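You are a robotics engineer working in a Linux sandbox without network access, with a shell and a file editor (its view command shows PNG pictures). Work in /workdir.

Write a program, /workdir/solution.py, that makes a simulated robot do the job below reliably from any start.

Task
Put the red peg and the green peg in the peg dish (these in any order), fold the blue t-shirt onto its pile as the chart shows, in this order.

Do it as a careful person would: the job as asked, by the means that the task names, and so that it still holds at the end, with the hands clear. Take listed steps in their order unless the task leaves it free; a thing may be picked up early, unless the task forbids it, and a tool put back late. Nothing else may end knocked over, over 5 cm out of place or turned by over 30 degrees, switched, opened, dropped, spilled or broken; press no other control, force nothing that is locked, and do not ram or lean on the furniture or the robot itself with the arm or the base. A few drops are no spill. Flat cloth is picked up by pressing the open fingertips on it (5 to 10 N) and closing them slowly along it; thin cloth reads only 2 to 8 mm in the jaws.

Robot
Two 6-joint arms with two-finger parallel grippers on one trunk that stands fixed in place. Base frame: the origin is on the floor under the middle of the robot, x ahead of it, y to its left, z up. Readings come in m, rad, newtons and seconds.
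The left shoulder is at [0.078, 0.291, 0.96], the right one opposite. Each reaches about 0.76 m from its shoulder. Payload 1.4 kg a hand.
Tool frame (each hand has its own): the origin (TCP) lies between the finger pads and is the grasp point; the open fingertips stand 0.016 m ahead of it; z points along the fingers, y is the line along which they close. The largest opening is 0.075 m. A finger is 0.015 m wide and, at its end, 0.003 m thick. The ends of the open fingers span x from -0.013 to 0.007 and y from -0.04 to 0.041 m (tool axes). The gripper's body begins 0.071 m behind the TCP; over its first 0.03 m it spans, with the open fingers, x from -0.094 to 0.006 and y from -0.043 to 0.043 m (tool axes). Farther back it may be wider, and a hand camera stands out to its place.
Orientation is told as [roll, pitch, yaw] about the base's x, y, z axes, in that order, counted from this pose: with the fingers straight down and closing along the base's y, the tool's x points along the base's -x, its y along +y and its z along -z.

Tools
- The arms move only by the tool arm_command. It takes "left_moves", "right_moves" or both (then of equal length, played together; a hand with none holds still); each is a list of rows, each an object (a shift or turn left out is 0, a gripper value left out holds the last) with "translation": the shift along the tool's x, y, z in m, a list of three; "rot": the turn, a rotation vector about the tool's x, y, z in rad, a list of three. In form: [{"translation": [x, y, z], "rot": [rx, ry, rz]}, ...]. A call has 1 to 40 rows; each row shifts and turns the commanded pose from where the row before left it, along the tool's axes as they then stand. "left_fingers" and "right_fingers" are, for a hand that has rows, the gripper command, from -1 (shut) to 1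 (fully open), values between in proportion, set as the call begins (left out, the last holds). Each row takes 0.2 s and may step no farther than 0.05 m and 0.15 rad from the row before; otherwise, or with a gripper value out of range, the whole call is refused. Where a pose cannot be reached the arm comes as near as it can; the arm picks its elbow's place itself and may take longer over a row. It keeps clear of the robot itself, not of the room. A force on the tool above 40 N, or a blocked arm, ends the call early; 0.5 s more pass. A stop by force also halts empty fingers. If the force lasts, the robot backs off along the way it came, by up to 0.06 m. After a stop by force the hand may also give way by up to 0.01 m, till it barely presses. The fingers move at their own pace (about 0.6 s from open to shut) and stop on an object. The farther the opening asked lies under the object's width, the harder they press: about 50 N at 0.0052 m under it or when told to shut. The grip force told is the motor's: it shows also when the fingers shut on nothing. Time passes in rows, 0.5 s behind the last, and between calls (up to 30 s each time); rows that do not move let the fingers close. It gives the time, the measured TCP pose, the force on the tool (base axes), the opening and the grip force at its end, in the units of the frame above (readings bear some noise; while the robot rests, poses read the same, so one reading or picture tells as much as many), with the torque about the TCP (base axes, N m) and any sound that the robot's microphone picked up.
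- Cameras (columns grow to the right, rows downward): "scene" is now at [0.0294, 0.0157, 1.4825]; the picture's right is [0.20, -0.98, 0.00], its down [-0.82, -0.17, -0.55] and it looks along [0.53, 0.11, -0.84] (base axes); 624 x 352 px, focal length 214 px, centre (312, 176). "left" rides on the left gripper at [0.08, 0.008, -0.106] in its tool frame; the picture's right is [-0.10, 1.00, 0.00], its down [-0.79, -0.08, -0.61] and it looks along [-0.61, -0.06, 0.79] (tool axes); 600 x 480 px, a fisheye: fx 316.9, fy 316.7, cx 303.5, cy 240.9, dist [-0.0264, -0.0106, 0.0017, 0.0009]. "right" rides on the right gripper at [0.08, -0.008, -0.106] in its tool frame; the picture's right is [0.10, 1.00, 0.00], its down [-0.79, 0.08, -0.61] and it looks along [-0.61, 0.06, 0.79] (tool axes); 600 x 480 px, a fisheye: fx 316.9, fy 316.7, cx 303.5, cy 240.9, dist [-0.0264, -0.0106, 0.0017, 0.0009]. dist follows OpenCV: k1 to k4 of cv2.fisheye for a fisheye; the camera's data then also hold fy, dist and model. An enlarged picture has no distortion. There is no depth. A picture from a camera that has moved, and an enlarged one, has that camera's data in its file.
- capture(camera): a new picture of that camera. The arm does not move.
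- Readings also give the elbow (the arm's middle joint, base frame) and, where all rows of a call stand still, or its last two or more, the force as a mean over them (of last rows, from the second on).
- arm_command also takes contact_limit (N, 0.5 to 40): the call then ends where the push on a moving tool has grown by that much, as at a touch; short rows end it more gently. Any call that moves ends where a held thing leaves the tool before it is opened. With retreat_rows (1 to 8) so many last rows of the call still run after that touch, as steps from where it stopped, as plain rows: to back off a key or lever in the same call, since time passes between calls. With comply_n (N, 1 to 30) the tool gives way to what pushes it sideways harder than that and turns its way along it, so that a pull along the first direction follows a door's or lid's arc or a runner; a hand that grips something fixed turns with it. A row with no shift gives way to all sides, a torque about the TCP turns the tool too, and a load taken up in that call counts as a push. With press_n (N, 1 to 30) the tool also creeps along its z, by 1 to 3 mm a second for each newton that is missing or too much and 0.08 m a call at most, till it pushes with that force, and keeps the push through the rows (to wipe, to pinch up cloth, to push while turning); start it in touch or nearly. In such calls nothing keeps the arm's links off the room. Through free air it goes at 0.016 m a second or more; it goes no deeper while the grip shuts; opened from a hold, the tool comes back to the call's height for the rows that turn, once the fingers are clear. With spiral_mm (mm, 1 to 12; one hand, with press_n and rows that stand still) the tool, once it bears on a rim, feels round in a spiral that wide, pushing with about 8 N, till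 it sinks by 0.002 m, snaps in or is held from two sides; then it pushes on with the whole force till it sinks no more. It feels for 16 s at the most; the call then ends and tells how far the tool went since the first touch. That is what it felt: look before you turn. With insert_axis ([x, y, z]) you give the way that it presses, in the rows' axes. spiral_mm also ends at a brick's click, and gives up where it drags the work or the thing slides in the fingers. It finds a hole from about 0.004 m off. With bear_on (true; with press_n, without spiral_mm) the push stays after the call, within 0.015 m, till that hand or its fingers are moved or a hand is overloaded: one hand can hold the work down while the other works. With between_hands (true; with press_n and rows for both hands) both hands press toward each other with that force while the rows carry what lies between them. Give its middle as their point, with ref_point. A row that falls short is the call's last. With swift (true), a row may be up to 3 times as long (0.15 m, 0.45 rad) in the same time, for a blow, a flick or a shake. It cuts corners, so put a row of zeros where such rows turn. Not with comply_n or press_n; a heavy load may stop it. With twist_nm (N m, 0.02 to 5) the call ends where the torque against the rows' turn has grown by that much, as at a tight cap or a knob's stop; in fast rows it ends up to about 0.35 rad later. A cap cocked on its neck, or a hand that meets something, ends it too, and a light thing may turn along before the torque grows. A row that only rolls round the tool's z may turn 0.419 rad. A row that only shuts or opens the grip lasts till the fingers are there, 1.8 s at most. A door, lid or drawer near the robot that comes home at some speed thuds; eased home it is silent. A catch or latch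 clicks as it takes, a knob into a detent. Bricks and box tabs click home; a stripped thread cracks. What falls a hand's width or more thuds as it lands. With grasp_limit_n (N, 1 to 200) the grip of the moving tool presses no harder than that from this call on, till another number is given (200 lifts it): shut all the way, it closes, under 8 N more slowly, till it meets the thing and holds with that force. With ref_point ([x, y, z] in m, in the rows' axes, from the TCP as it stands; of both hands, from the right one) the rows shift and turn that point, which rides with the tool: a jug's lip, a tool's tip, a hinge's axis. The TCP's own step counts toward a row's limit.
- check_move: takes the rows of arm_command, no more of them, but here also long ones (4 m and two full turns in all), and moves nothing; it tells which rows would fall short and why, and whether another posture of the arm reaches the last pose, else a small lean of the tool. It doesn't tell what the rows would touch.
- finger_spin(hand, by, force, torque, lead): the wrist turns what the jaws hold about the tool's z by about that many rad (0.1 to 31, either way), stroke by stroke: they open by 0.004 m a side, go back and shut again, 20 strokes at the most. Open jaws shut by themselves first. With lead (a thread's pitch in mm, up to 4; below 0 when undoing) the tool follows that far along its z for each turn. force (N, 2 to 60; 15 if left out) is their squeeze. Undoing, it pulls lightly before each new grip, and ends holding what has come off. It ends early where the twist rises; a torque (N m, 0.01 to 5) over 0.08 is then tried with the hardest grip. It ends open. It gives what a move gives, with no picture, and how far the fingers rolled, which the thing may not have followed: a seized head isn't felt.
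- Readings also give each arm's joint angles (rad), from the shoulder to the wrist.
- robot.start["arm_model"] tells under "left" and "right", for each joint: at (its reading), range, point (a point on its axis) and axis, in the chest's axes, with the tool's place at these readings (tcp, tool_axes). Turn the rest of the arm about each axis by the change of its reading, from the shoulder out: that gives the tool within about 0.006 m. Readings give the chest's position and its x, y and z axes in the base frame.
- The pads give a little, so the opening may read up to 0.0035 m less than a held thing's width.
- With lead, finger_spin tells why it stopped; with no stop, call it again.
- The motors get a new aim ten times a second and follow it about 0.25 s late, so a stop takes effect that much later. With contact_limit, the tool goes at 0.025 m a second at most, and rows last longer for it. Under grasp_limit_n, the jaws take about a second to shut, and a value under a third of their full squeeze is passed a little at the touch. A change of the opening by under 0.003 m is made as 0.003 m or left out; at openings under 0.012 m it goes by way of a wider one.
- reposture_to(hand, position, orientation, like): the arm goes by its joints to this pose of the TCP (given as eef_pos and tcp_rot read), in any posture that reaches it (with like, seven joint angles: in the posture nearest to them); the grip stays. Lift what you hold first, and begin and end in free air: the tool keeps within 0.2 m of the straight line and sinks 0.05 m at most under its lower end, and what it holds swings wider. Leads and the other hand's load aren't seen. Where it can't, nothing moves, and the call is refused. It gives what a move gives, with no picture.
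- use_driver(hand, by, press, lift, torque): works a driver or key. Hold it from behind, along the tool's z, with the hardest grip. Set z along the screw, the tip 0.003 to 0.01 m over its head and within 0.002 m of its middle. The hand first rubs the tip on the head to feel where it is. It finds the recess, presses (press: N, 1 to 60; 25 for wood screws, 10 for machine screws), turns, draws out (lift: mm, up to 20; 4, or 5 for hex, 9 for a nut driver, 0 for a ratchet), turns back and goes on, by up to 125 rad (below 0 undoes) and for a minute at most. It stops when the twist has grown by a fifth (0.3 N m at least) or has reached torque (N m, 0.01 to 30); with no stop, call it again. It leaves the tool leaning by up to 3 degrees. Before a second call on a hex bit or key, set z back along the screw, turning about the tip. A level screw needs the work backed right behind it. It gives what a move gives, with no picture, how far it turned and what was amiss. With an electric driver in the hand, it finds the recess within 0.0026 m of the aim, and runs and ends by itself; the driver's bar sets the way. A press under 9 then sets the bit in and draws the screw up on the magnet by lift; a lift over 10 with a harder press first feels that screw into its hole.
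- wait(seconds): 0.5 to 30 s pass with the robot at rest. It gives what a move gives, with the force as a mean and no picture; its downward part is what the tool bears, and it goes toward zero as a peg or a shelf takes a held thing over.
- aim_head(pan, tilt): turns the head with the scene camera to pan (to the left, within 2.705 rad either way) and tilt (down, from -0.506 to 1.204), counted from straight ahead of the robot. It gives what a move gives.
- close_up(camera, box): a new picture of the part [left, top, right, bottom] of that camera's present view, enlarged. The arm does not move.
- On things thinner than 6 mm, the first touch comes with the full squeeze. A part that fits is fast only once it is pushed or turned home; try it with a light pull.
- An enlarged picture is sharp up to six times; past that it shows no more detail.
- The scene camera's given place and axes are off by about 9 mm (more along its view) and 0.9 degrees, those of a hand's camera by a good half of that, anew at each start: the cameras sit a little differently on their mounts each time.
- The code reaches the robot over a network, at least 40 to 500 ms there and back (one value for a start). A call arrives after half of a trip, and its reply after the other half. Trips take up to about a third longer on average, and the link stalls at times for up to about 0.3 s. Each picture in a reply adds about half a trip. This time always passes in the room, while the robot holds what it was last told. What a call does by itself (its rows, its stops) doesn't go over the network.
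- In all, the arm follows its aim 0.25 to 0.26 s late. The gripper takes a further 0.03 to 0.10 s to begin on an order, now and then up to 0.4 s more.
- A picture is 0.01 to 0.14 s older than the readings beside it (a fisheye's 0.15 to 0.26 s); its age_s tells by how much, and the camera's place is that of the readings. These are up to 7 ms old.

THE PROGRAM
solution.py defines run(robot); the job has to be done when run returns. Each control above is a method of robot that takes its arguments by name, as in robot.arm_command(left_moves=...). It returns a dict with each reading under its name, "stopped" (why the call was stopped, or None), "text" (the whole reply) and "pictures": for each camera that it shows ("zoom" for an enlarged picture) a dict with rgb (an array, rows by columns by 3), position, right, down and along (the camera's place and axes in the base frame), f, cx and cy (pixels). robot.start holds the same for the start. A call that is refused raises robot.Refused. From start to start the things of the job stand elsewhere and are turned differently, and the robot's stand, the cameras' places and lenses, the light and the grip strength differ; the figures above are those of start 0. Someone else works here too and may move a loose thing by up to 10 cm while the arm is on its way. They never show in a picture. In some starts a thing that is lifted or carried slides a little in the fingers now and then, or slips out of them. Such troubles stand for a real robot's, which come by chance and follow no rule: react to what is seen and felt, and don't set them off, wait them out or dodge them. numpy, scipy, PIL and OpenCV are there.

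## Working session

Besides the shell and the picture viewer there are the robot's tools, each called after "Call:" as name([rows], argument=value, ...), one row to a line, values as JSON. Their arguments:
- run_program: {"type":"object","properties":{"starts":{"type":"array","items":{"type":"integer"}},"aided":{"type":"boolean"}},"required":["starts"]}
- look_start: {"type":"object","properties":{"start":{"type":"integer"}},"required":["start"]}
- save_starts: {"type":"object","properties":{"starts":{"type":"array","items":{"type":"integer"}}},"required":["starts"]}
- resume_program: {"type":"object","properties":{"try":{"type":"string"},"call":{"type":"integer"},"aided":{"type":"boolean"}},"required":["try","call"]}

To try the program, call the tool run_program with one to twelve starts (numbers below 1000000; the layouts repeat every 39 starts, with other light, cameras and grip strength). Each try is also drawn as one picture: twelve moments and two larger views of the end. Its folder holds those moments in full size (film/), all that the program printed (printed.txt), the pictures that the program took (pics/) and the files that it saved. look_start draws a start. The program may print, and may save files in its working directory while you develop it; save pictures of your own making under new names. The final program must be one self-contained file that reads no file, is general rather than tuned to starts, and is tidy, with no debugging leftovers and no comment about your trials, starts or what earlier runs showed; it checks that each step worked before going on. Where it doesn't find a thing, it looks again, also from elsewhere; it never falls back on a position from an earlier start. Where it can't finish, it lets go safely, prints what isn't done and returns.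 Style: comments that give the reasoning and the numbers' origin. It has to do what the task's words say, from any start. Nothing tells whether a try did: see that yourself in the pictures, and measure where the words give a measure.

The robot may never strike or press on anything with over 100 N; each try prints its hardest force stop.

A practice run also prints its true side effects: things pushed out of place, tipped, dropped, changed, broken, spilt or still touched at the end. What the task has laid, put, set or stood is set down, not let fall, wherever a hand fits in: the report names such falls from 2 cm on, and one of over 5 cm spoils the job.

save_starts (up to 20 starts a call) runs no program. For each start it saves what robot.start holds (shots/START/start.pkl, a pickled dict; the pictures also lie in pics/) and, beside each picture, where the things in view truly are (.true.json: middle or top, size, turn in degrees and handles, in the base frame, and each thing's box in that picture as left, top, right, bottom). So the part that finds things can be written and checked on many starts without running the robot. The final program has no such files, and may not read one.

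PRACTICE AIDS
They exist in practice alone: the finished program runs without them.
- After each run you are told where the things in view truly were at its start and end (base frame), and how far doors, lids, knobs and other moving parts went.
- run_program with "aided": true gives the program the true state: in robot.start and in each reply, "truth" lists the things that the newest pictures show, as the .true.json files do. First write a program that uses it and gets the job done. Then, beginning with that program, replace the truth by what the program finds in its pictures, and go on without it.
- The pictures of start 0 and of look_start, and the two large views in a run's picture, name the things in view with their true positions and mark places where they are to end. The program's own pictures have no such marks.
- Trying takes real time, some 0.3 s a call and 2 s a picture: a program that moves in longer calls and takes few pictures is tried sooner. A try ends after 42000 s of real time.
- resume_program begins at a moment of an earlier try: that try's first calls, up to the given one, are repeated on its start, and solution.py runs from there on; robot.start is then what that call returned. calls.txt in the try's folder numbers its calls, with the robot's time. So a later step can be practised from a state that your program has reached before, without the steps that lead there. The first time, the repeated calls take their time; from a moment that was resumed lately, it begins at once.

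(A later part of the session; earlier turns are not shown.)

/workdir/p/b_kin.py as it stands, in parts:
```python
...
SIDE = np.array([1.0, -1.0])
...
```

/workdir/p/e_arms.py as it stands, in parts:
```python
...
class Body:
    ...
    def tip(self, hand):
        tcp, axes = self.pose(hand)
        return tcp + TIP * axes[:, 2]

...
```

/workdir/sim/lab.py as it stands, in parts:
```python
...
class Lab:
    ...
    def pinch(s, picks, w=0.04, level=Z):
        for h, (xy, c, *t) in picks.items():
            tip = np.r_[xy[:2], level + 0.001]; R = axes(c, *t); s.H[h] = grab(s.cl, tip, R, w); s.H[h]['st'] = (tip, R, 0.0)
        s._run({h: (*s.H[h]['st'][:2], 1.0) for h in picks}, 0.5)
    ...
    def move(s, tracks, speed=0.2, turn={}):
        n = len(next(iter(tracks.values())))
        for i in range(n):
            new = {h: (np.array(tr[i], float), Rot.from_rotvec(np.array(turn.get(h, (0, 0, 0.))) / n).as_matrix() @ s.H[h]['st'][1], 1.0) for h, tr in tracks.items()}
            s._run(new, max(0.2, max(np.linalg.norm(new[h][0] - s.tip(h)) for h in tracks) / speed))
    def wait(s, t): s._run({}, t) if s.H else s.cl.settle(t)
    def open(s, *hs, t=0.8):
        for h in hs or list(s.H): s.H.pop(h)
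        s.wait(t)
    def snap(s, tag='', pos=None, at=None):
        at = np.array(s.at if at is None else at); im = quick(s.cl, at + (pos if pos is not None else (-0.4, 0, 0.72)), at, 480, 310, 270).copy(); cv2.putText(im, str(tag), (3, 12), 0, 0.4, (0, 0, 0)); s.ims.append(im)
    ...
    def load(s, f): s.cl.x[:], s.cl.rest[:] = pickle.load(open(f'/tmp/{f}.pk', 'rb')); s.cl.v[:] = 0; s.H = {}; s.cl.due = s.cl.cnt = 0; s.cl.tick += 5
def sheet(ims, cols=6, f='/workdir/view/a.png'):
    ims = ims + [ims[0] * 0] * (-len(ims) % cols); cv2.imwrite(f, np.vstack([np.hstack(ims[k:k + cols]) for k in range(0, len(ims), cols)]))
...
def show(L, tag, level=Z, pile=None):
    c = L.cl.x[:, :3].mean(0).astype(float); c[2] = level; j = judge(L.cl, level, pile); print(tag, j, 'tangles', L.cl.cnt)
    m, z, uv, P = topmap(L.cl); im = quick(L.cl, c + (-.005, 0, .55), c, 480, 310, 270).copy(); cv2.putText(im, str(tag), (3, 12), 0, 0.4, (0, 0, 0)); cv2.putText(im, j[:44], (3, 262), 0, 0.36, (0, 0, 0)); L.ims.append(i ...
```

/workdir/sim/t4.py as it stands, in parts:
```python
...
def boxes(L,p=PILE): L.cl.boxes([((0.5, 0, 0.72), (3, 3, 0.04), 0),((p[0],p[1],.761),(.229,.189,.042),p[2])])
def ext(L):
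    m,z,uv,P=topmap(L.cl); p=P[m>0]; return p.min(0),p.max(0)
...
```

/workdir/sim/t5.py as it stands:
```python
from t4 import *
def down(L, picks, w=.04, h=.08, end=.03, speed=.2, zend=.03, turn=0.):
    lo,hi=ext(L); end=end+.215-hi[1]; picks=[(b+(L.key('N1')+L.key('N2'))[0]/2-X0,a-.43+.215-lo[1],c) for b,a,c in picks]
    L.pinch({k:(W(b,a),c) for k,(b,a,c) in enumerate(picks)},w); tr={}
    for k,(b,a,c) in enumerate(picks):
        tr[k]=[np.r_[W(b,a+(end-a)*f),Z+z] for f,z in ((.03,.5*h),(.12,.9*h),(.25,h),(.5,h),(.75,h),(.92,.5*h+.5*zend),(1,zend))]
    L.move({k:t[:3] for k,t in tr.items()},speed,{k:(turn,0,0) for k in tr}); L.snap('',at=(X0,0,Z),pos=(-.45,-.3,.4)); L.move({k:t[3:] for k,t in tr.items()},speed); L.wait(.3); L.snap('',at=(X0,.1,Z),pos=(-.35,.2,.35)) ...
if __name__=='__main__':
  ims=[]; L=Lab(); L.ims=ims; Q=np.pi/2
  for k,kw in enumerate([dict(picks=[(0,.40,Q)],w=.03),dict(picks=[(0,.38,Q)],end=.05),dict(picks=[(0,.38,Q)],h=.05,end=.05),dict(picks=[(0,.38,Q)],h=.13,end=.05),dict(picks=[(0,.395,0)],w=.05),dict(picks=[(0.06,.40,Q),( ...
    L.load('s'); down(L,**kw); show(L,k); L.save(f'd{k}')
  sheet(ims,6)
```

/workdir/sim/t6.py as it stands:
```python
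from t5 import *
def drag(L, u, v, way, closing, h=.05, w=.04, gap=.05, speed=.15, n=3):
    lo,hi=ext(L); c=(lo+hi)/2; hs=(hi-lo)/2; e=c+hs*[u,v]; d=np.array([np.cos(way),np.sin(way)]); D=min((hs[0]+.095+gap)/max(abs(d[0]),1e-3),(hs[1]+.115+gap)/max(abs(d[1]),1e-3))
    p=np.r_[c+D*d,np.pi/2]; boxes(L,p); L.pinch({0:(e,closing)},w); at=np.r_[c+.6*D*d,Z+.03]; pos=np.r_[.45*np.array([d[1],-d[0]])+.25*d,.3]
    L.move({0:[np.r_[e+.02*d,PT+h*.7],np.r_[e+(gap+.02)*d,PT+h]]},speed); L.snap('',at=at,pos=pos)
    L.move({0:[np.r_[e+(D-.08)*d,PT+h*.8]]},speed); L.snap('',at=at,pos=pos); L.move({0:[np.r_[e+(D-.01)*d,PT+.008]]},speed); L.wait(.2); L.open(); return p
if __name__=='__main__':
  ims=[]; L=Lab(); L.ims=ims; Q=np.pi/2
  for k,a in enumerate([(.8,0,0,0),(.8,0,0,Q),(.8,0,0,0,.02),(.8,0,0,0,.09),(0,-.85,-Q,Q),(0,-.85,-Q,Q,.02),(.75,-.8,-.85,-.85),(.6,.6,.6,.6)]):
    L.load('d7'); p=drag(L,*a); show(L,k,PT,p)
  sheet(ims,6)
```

View /workdir/view/a.png

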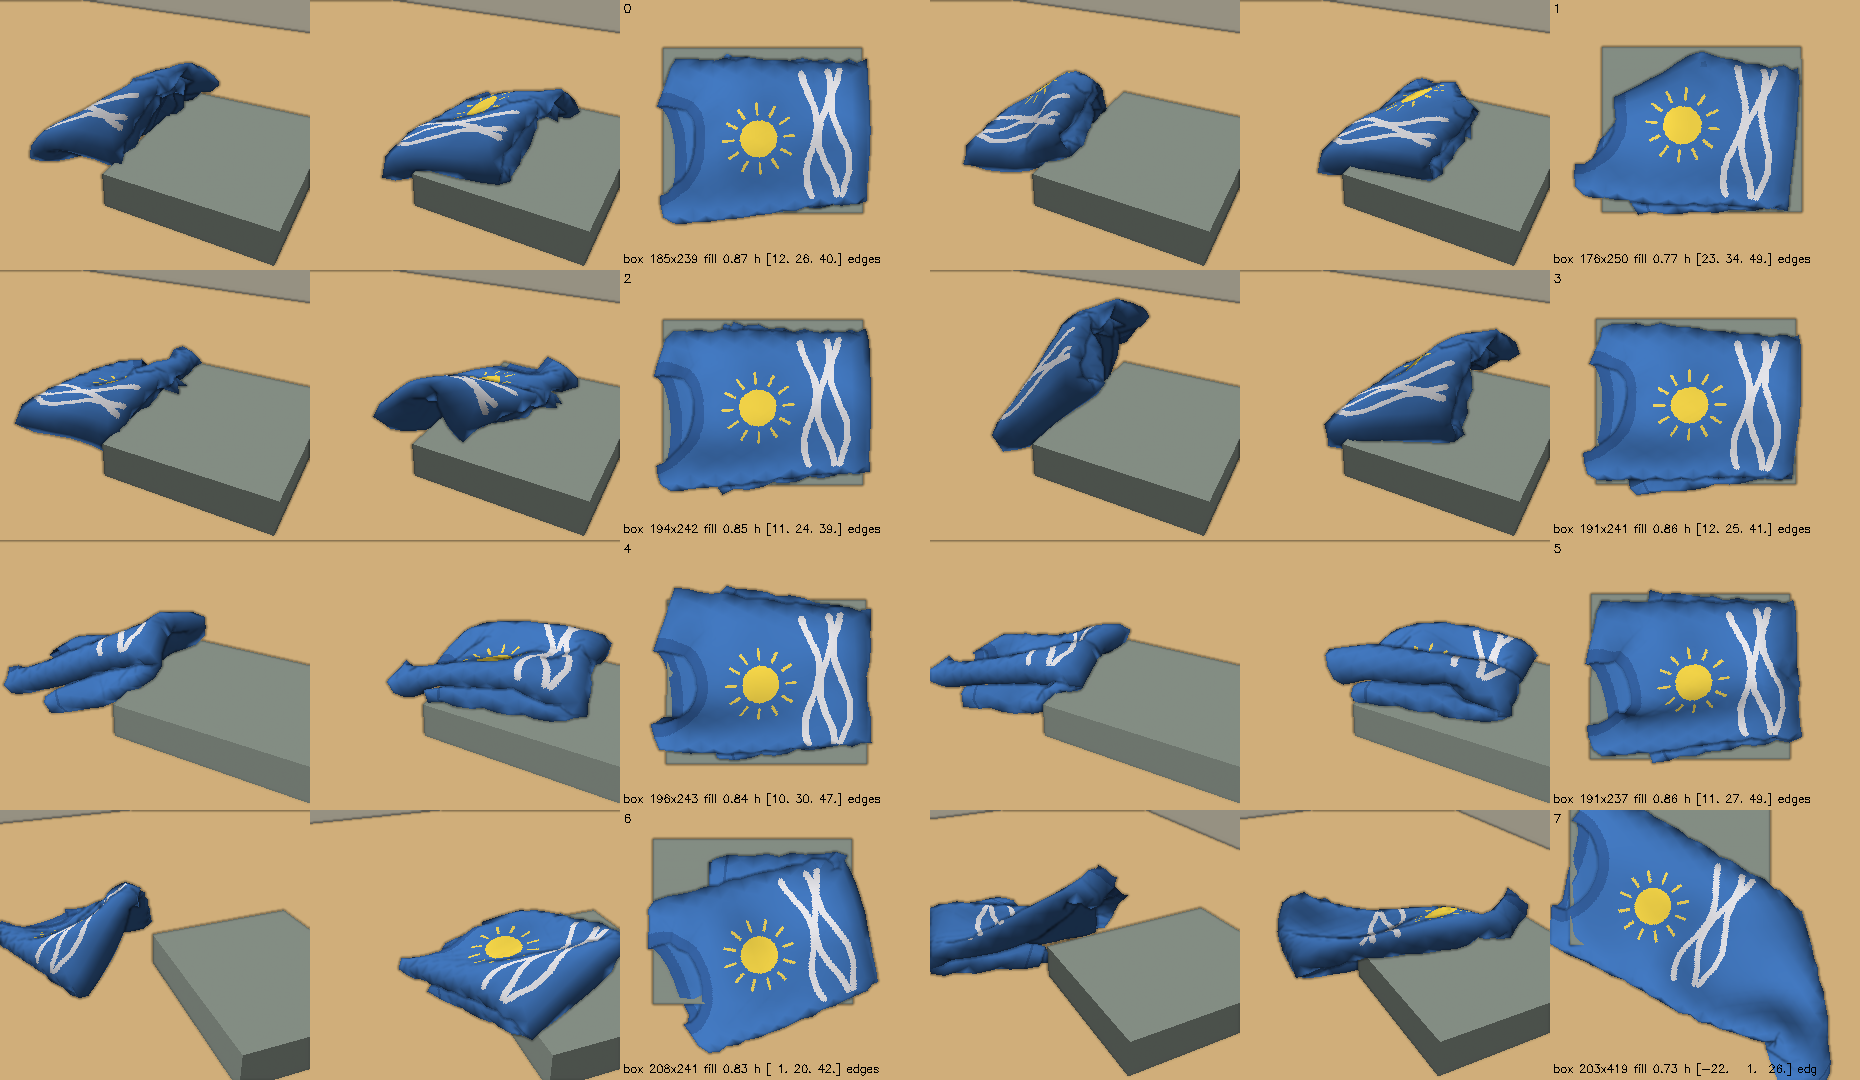

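```bash
cd /workdir/sim; rm -f ../view/a.png; cat > t7.py <<'E'
from t5 import *
def flip(L, u, v, way, h=.08, w=.04, speed=.2, pile=False, turn=0.):
    lo,hi=ext(L); c=(lo+hi)/2; hs=(hi-lo)/2; e=c+hs*[u,v]; d=np.array([np.cos(way),np.sin(way)]); S=2*abs(hs@d); D=2*S-.03+(.04 if pile else 0); lev=PT if pile else Z
    p=np.r_[c+(S+.04)*d,-np.pi/2]; boxes(L,p if pile else np.array([2,2,0.])); L.pinch({0:(e,way)},w); at=np.r_[c+.5*S*d,Z+.03]; pos=np.r_[.45*np.array([d[1],-d[0]])-.15*d,.3]
    L.move({0:[np.r_[e+f*D*d,Z+z*h] for f,z in((.03,.5),(.15,.9),(.4,1))]},speed,{0:turn*np.array([d[1],-d[0],0])}); L.snap('',at=at,pos=pos)
    L.move({0:[np.r_[e+f*D*d,lev+z*h] for f,z in((.7,.9),(.85,.7))]},speed); L.snap('',at=at,pos=pos); L.move({0:[np.r_[e+D*d,lev+.02]]},speed); L.wait(.2); L.open(); return p
if __name__=='__main__':
  ims=[]; L=Lab(); L.ims=ims; Q=np.pi/2
  for k,kw in enumerate([dict(u=-.85,v=0,way=0),dict(u=-.85,v=0,way=0,h=.13),dict(u=-.85,v=0,way=0,pile=1),dict(u=-.75,v=0,way=0,pile=1,h=.12),dict(u=0,v=.85,way=-Q),dict(u=0,v=-.7,way=Q)]):
    L.load('p'); p=flip(L,**kw); show(L,k,PT if 'pile' in kw else Z,p)
  sheet(ims,6)
E
time python t7.py
```

```text
0 box 202x224 fill 0.82 h [15. 31. 40.] edges [ 29.  21.  -5. -13.] tangles 35
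1 box 227x230 fill 0.82 h [ 2. 23. 49.] edges [26. 11. 20. -7.] tangles 32
2 box 224x227 fill 0.83 h [ 2. 19. 40.] edges [-19.   8.  55.   6.] tangles 9
3 box 233x235 fill 0.76 h [-18.  14.  43.] edges [-61.  17. 103.   3.] tangles 19
4 box 189x195 fill 0.86 h [11. 40. 51.] edges [  2. -17.  10. -11.] tangles 7
5 box 194x232 fill 0.91 h [ 2. 26. 44.] edges [ 11.  22.  -1. -14.] tangles 5
real	0m24.387s
user	0m24.099s
sys	0m0.110s
```

View /workdir/view/a.png

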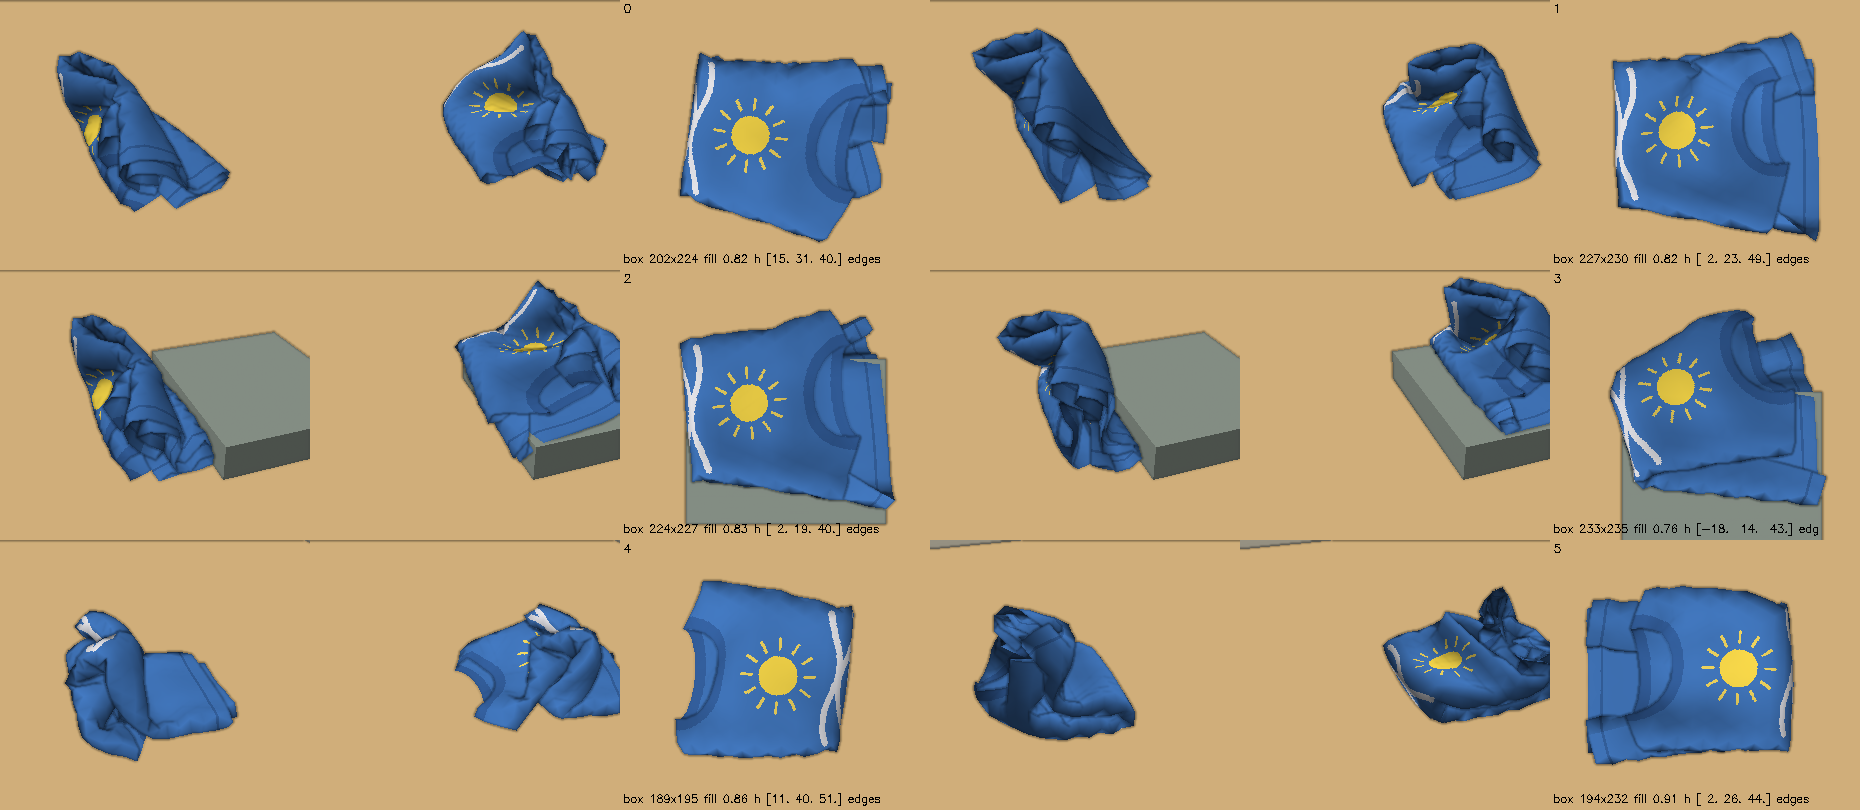

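```bash
cd /workdir; rm -f view/a.png; cat > /tmp/lay.py <<'E'
import pickle, numpy as np, cv2, sys
sys.path[:0]=['/workdir/tools','/workdir/sim']
L=pickle.load(open('/workdir/sim/layouts.pkl','rb')); ims=[]
S=150
def px(p): p=np.atleast_2d(p); return np.c_[115-p[:,1]*S, 160-p[:,0]*S].astype(np.int32)
def rect(c,l,w,a): u=np.array([np.cos(a),np.sin(a)]); v=np.array([-u[1],u[0]]); return np.array([np.array(c[:2])+i*l/2*u+j*w/2*v for i,j in((1,1),(1,-1),(-1,-1),(-1,1))])
for n in range(39):
    l=L[n]; im=np.full((165,232,3),255,np.uint8); a,d=l['front']; u=np.array([np.cos(a),np.sin(a)])
    cv2.fillPoly(im,[px(rect(u*(d+.39),.78,1.7,a))],(190,220,240)); cv2.fillPoly(im,[px(rect((-.1,0),.548,.854,0))],(150,150,150))
    p=l['pile']; cv2.fillPoly(im,[px(rect(p,.189,.229,p[2]))],(200,120,50)); cv2.fillPoly(im,[px(rect(l['dish'],.13,.12,l['dish'][2]))],(30,200,220))
    c=l['chart']; cv2.fillPoly(im,[px(rect(np.array(c[:2])+.05*np.array([np.cos(c[2]),np.sin(c[2])]),.1,.42,c[2]))],(60,60,60))
    for s in(1,-1): cv2.circle(im,tuple(px([.06,.3*s])[0].tolist()),int(.57*S),(0,0,200) if s<0 else (0,150,0))
    cv2.circle(im,tuple(px(l['heap'][:2])[0].tolist()),12,(200,120,50)); cv2.putText(im,f'{n} {np.degrees(p[2])+90:.0f}',(2,12),0,.45,(0,0,0)); ims.append(im)
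ims.append(ims[0]*0); cv2.imwrite('/workdir/view/a.png',np.vstack([np.hstack(ims[k:k+8]) for k in range(0,40,8)]))
E
python /tmp/lay.py
```

```text
(no output)
```

View /workdir/view/a.png

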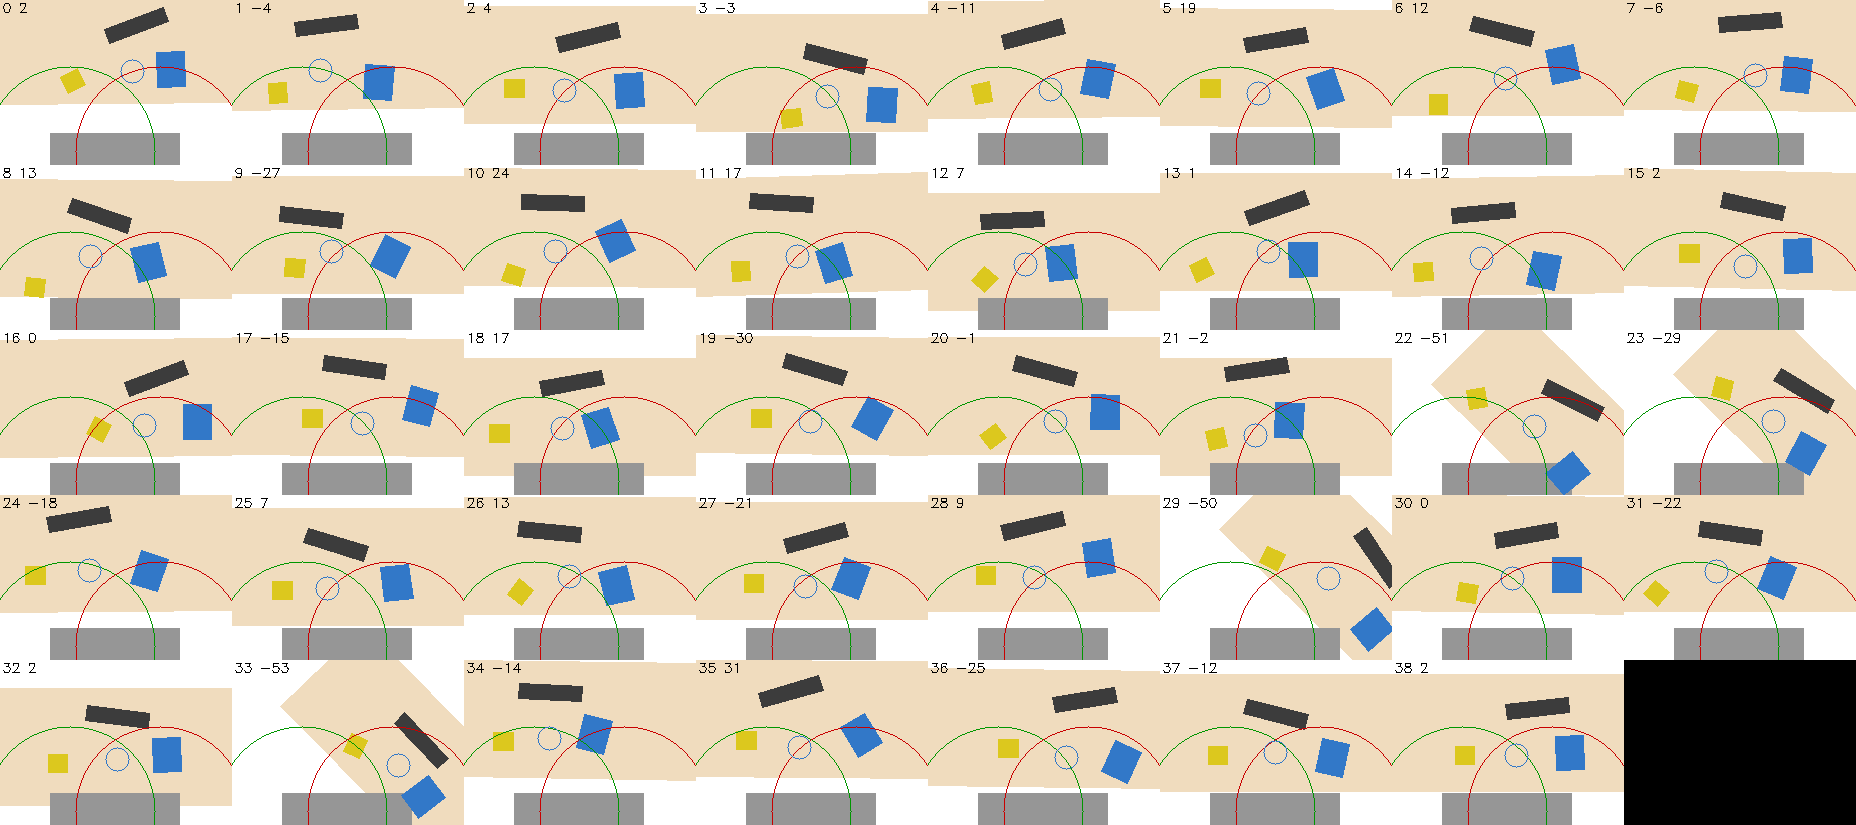

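```bash
cd /workdir/sim; rm -f ../view/a.png; cat > t8.py <<'E'
from t6 import *
def pose(L):
    i=np.argmin(np.linalg.norm(UV-[0,.305],axis=1)+(SIDE<1)); j=np.argmin(np.linalg.norm(UV-[0,.24],axis=1)+(SIDE<1)); X=L.cl.x[:,:2].astype(float); m=(SIDE>0)&(abs(UV[:,0])<.05)&(abs(UV[:,1]-.3)<.06)
    A=np.linalg.lstsq(np.c_[UV[m],np.ones(m.sum())],X[m],rcond=None)[0]; return np.array([0,.32,1])@A, np.degrees(np.arctan2(A[1,1]-A[0,0],A[1,0]+A[0,1]))
def swing(L, ang, back, h, shift=(0,0), on=.0, w=.04, over=1.):
    lo,hi=ext(L); c=(lo+hi)/2; e=c+[(hi-lo)[0]*.4,0]; L.pinch({0:(e,0.)},w); piv=e-[back,0]; L.move({0:[np.r_[e,Z+h]]},.15)
    L.move({0:[np.r_[piv+back*np.array([np.cos(f*ang),np.sin(f*ang)])+f*np.array(shift),Z+h] for f in np.linspace(0,1,9)[1:]]},.15,{0:(0,0,ang*over)}); d=np.array([np.cos(ang),np.sin(ang)]); L.wait(.2); a1=pose(L)[1]
    L.snap('',at=(*L.tip(0)[:2]-.08*d,Z),pos=(-.4,-.2,.35)); g=L.tip(0)[:2]+on*d; L.move({0:[np.r_[g,Z+.008]]},.15); L.open(); p,a=pose(L); print('angle',round(a1),round(a),'want',90+np.degrees(ang),'centre off',((p-(g-(hi-lo)[0]*.4*d))*1000).round())
if __name__=='__main__':
  ims=[]; L=Lab(); L.ims=ims; Q=np.pi/2; L.load('d7'); print(pose(L),ext(L))
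  for k,a in enumerate([(-Q,.075,.03),(-Q,.075,.07),(-Q,.15,.03),(-Q,.15,.07),(-Q,.09,.12),(Q,.075,.05),(Q,.15,.05),(-Q,.0,.06),(-Q,.075,.06,(0,-.1),.1),(-Q,.075,.06,(-.1,.1)),(-Q,.075,.06,(.1,.1)),(-Q,.075,.22,(0,0),.2)]):
    L.load('d7'); swing(L,*a); show(L,k)
  sheet(ims,6)
E
time python t8.py
```

```text
(array([0.389, 0.19 ]), np.float64(153.61947277948394)) (array([0.302, 0.051]), array([0.48 , 0.291]))
angle 70 90 want 0.0 centre off [ -2. -17.]
0 box 187x245 fill 0.84 h [12. 27. 44.] tangles 53
angle 45 89 want 0.0 centre off [-6. -5.]
1 box 204x248 fill 0.79 h [12. 26. 45.] tangles 30
angle 27 52 want 0.0 centre off [20.  2.]
2 box 188x242 fill 0.86 h [14. 26. 42.] tangles 11
angle 28 98 want 0.0 centre off [ 15. -20.]
3 box 221x237 fill 0.78 h [15. 24. 34.] tangles 15
angle 9 -124 want 0.0 centre off [ 15. -25.]
4 box 241x262 fill 0.71 h [14. 26. 42.] tangles 9
angle -150 -102 want 180.0 centre off [-38.   9.]
5 box 201x245 fill 0.82 h [13. 26. 41.] tangles 18
angle -165 -88 want 180.0 centre off [-9.  4.]
6 box 187x242 fill 0.87 h [13. 27. 41.] tangles 17
angle 66 141 want 0.0 centre off [-26. -17.]
7 box 205x260 fill 0.82 h [ 9. 22. 38.] tangles 5
angle 32 83 want 0.0 centre off [18. 12.]
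8 box 190x237 fill 0.87 h [14. 26. 40.] tangles 7
angle 68 69 want 0.0 centre off [-24. -26.]
9 box 211x213 fill 0.69 h [21. 38. 61.] tangles 22
angle 36 155 want 0.0 centre off [-27. -21.]
10 box 200x264 fill 0.82 h [10. 24. 40.] tangles 15
angle -6 124 want 0.0 centre off [24. -5.]
11 box 206x238 fill 0.86 h [ 8. 27. 44.] tangles 14
real	0m48.340s
user	0m47.581s
sys	0m0.147s
```

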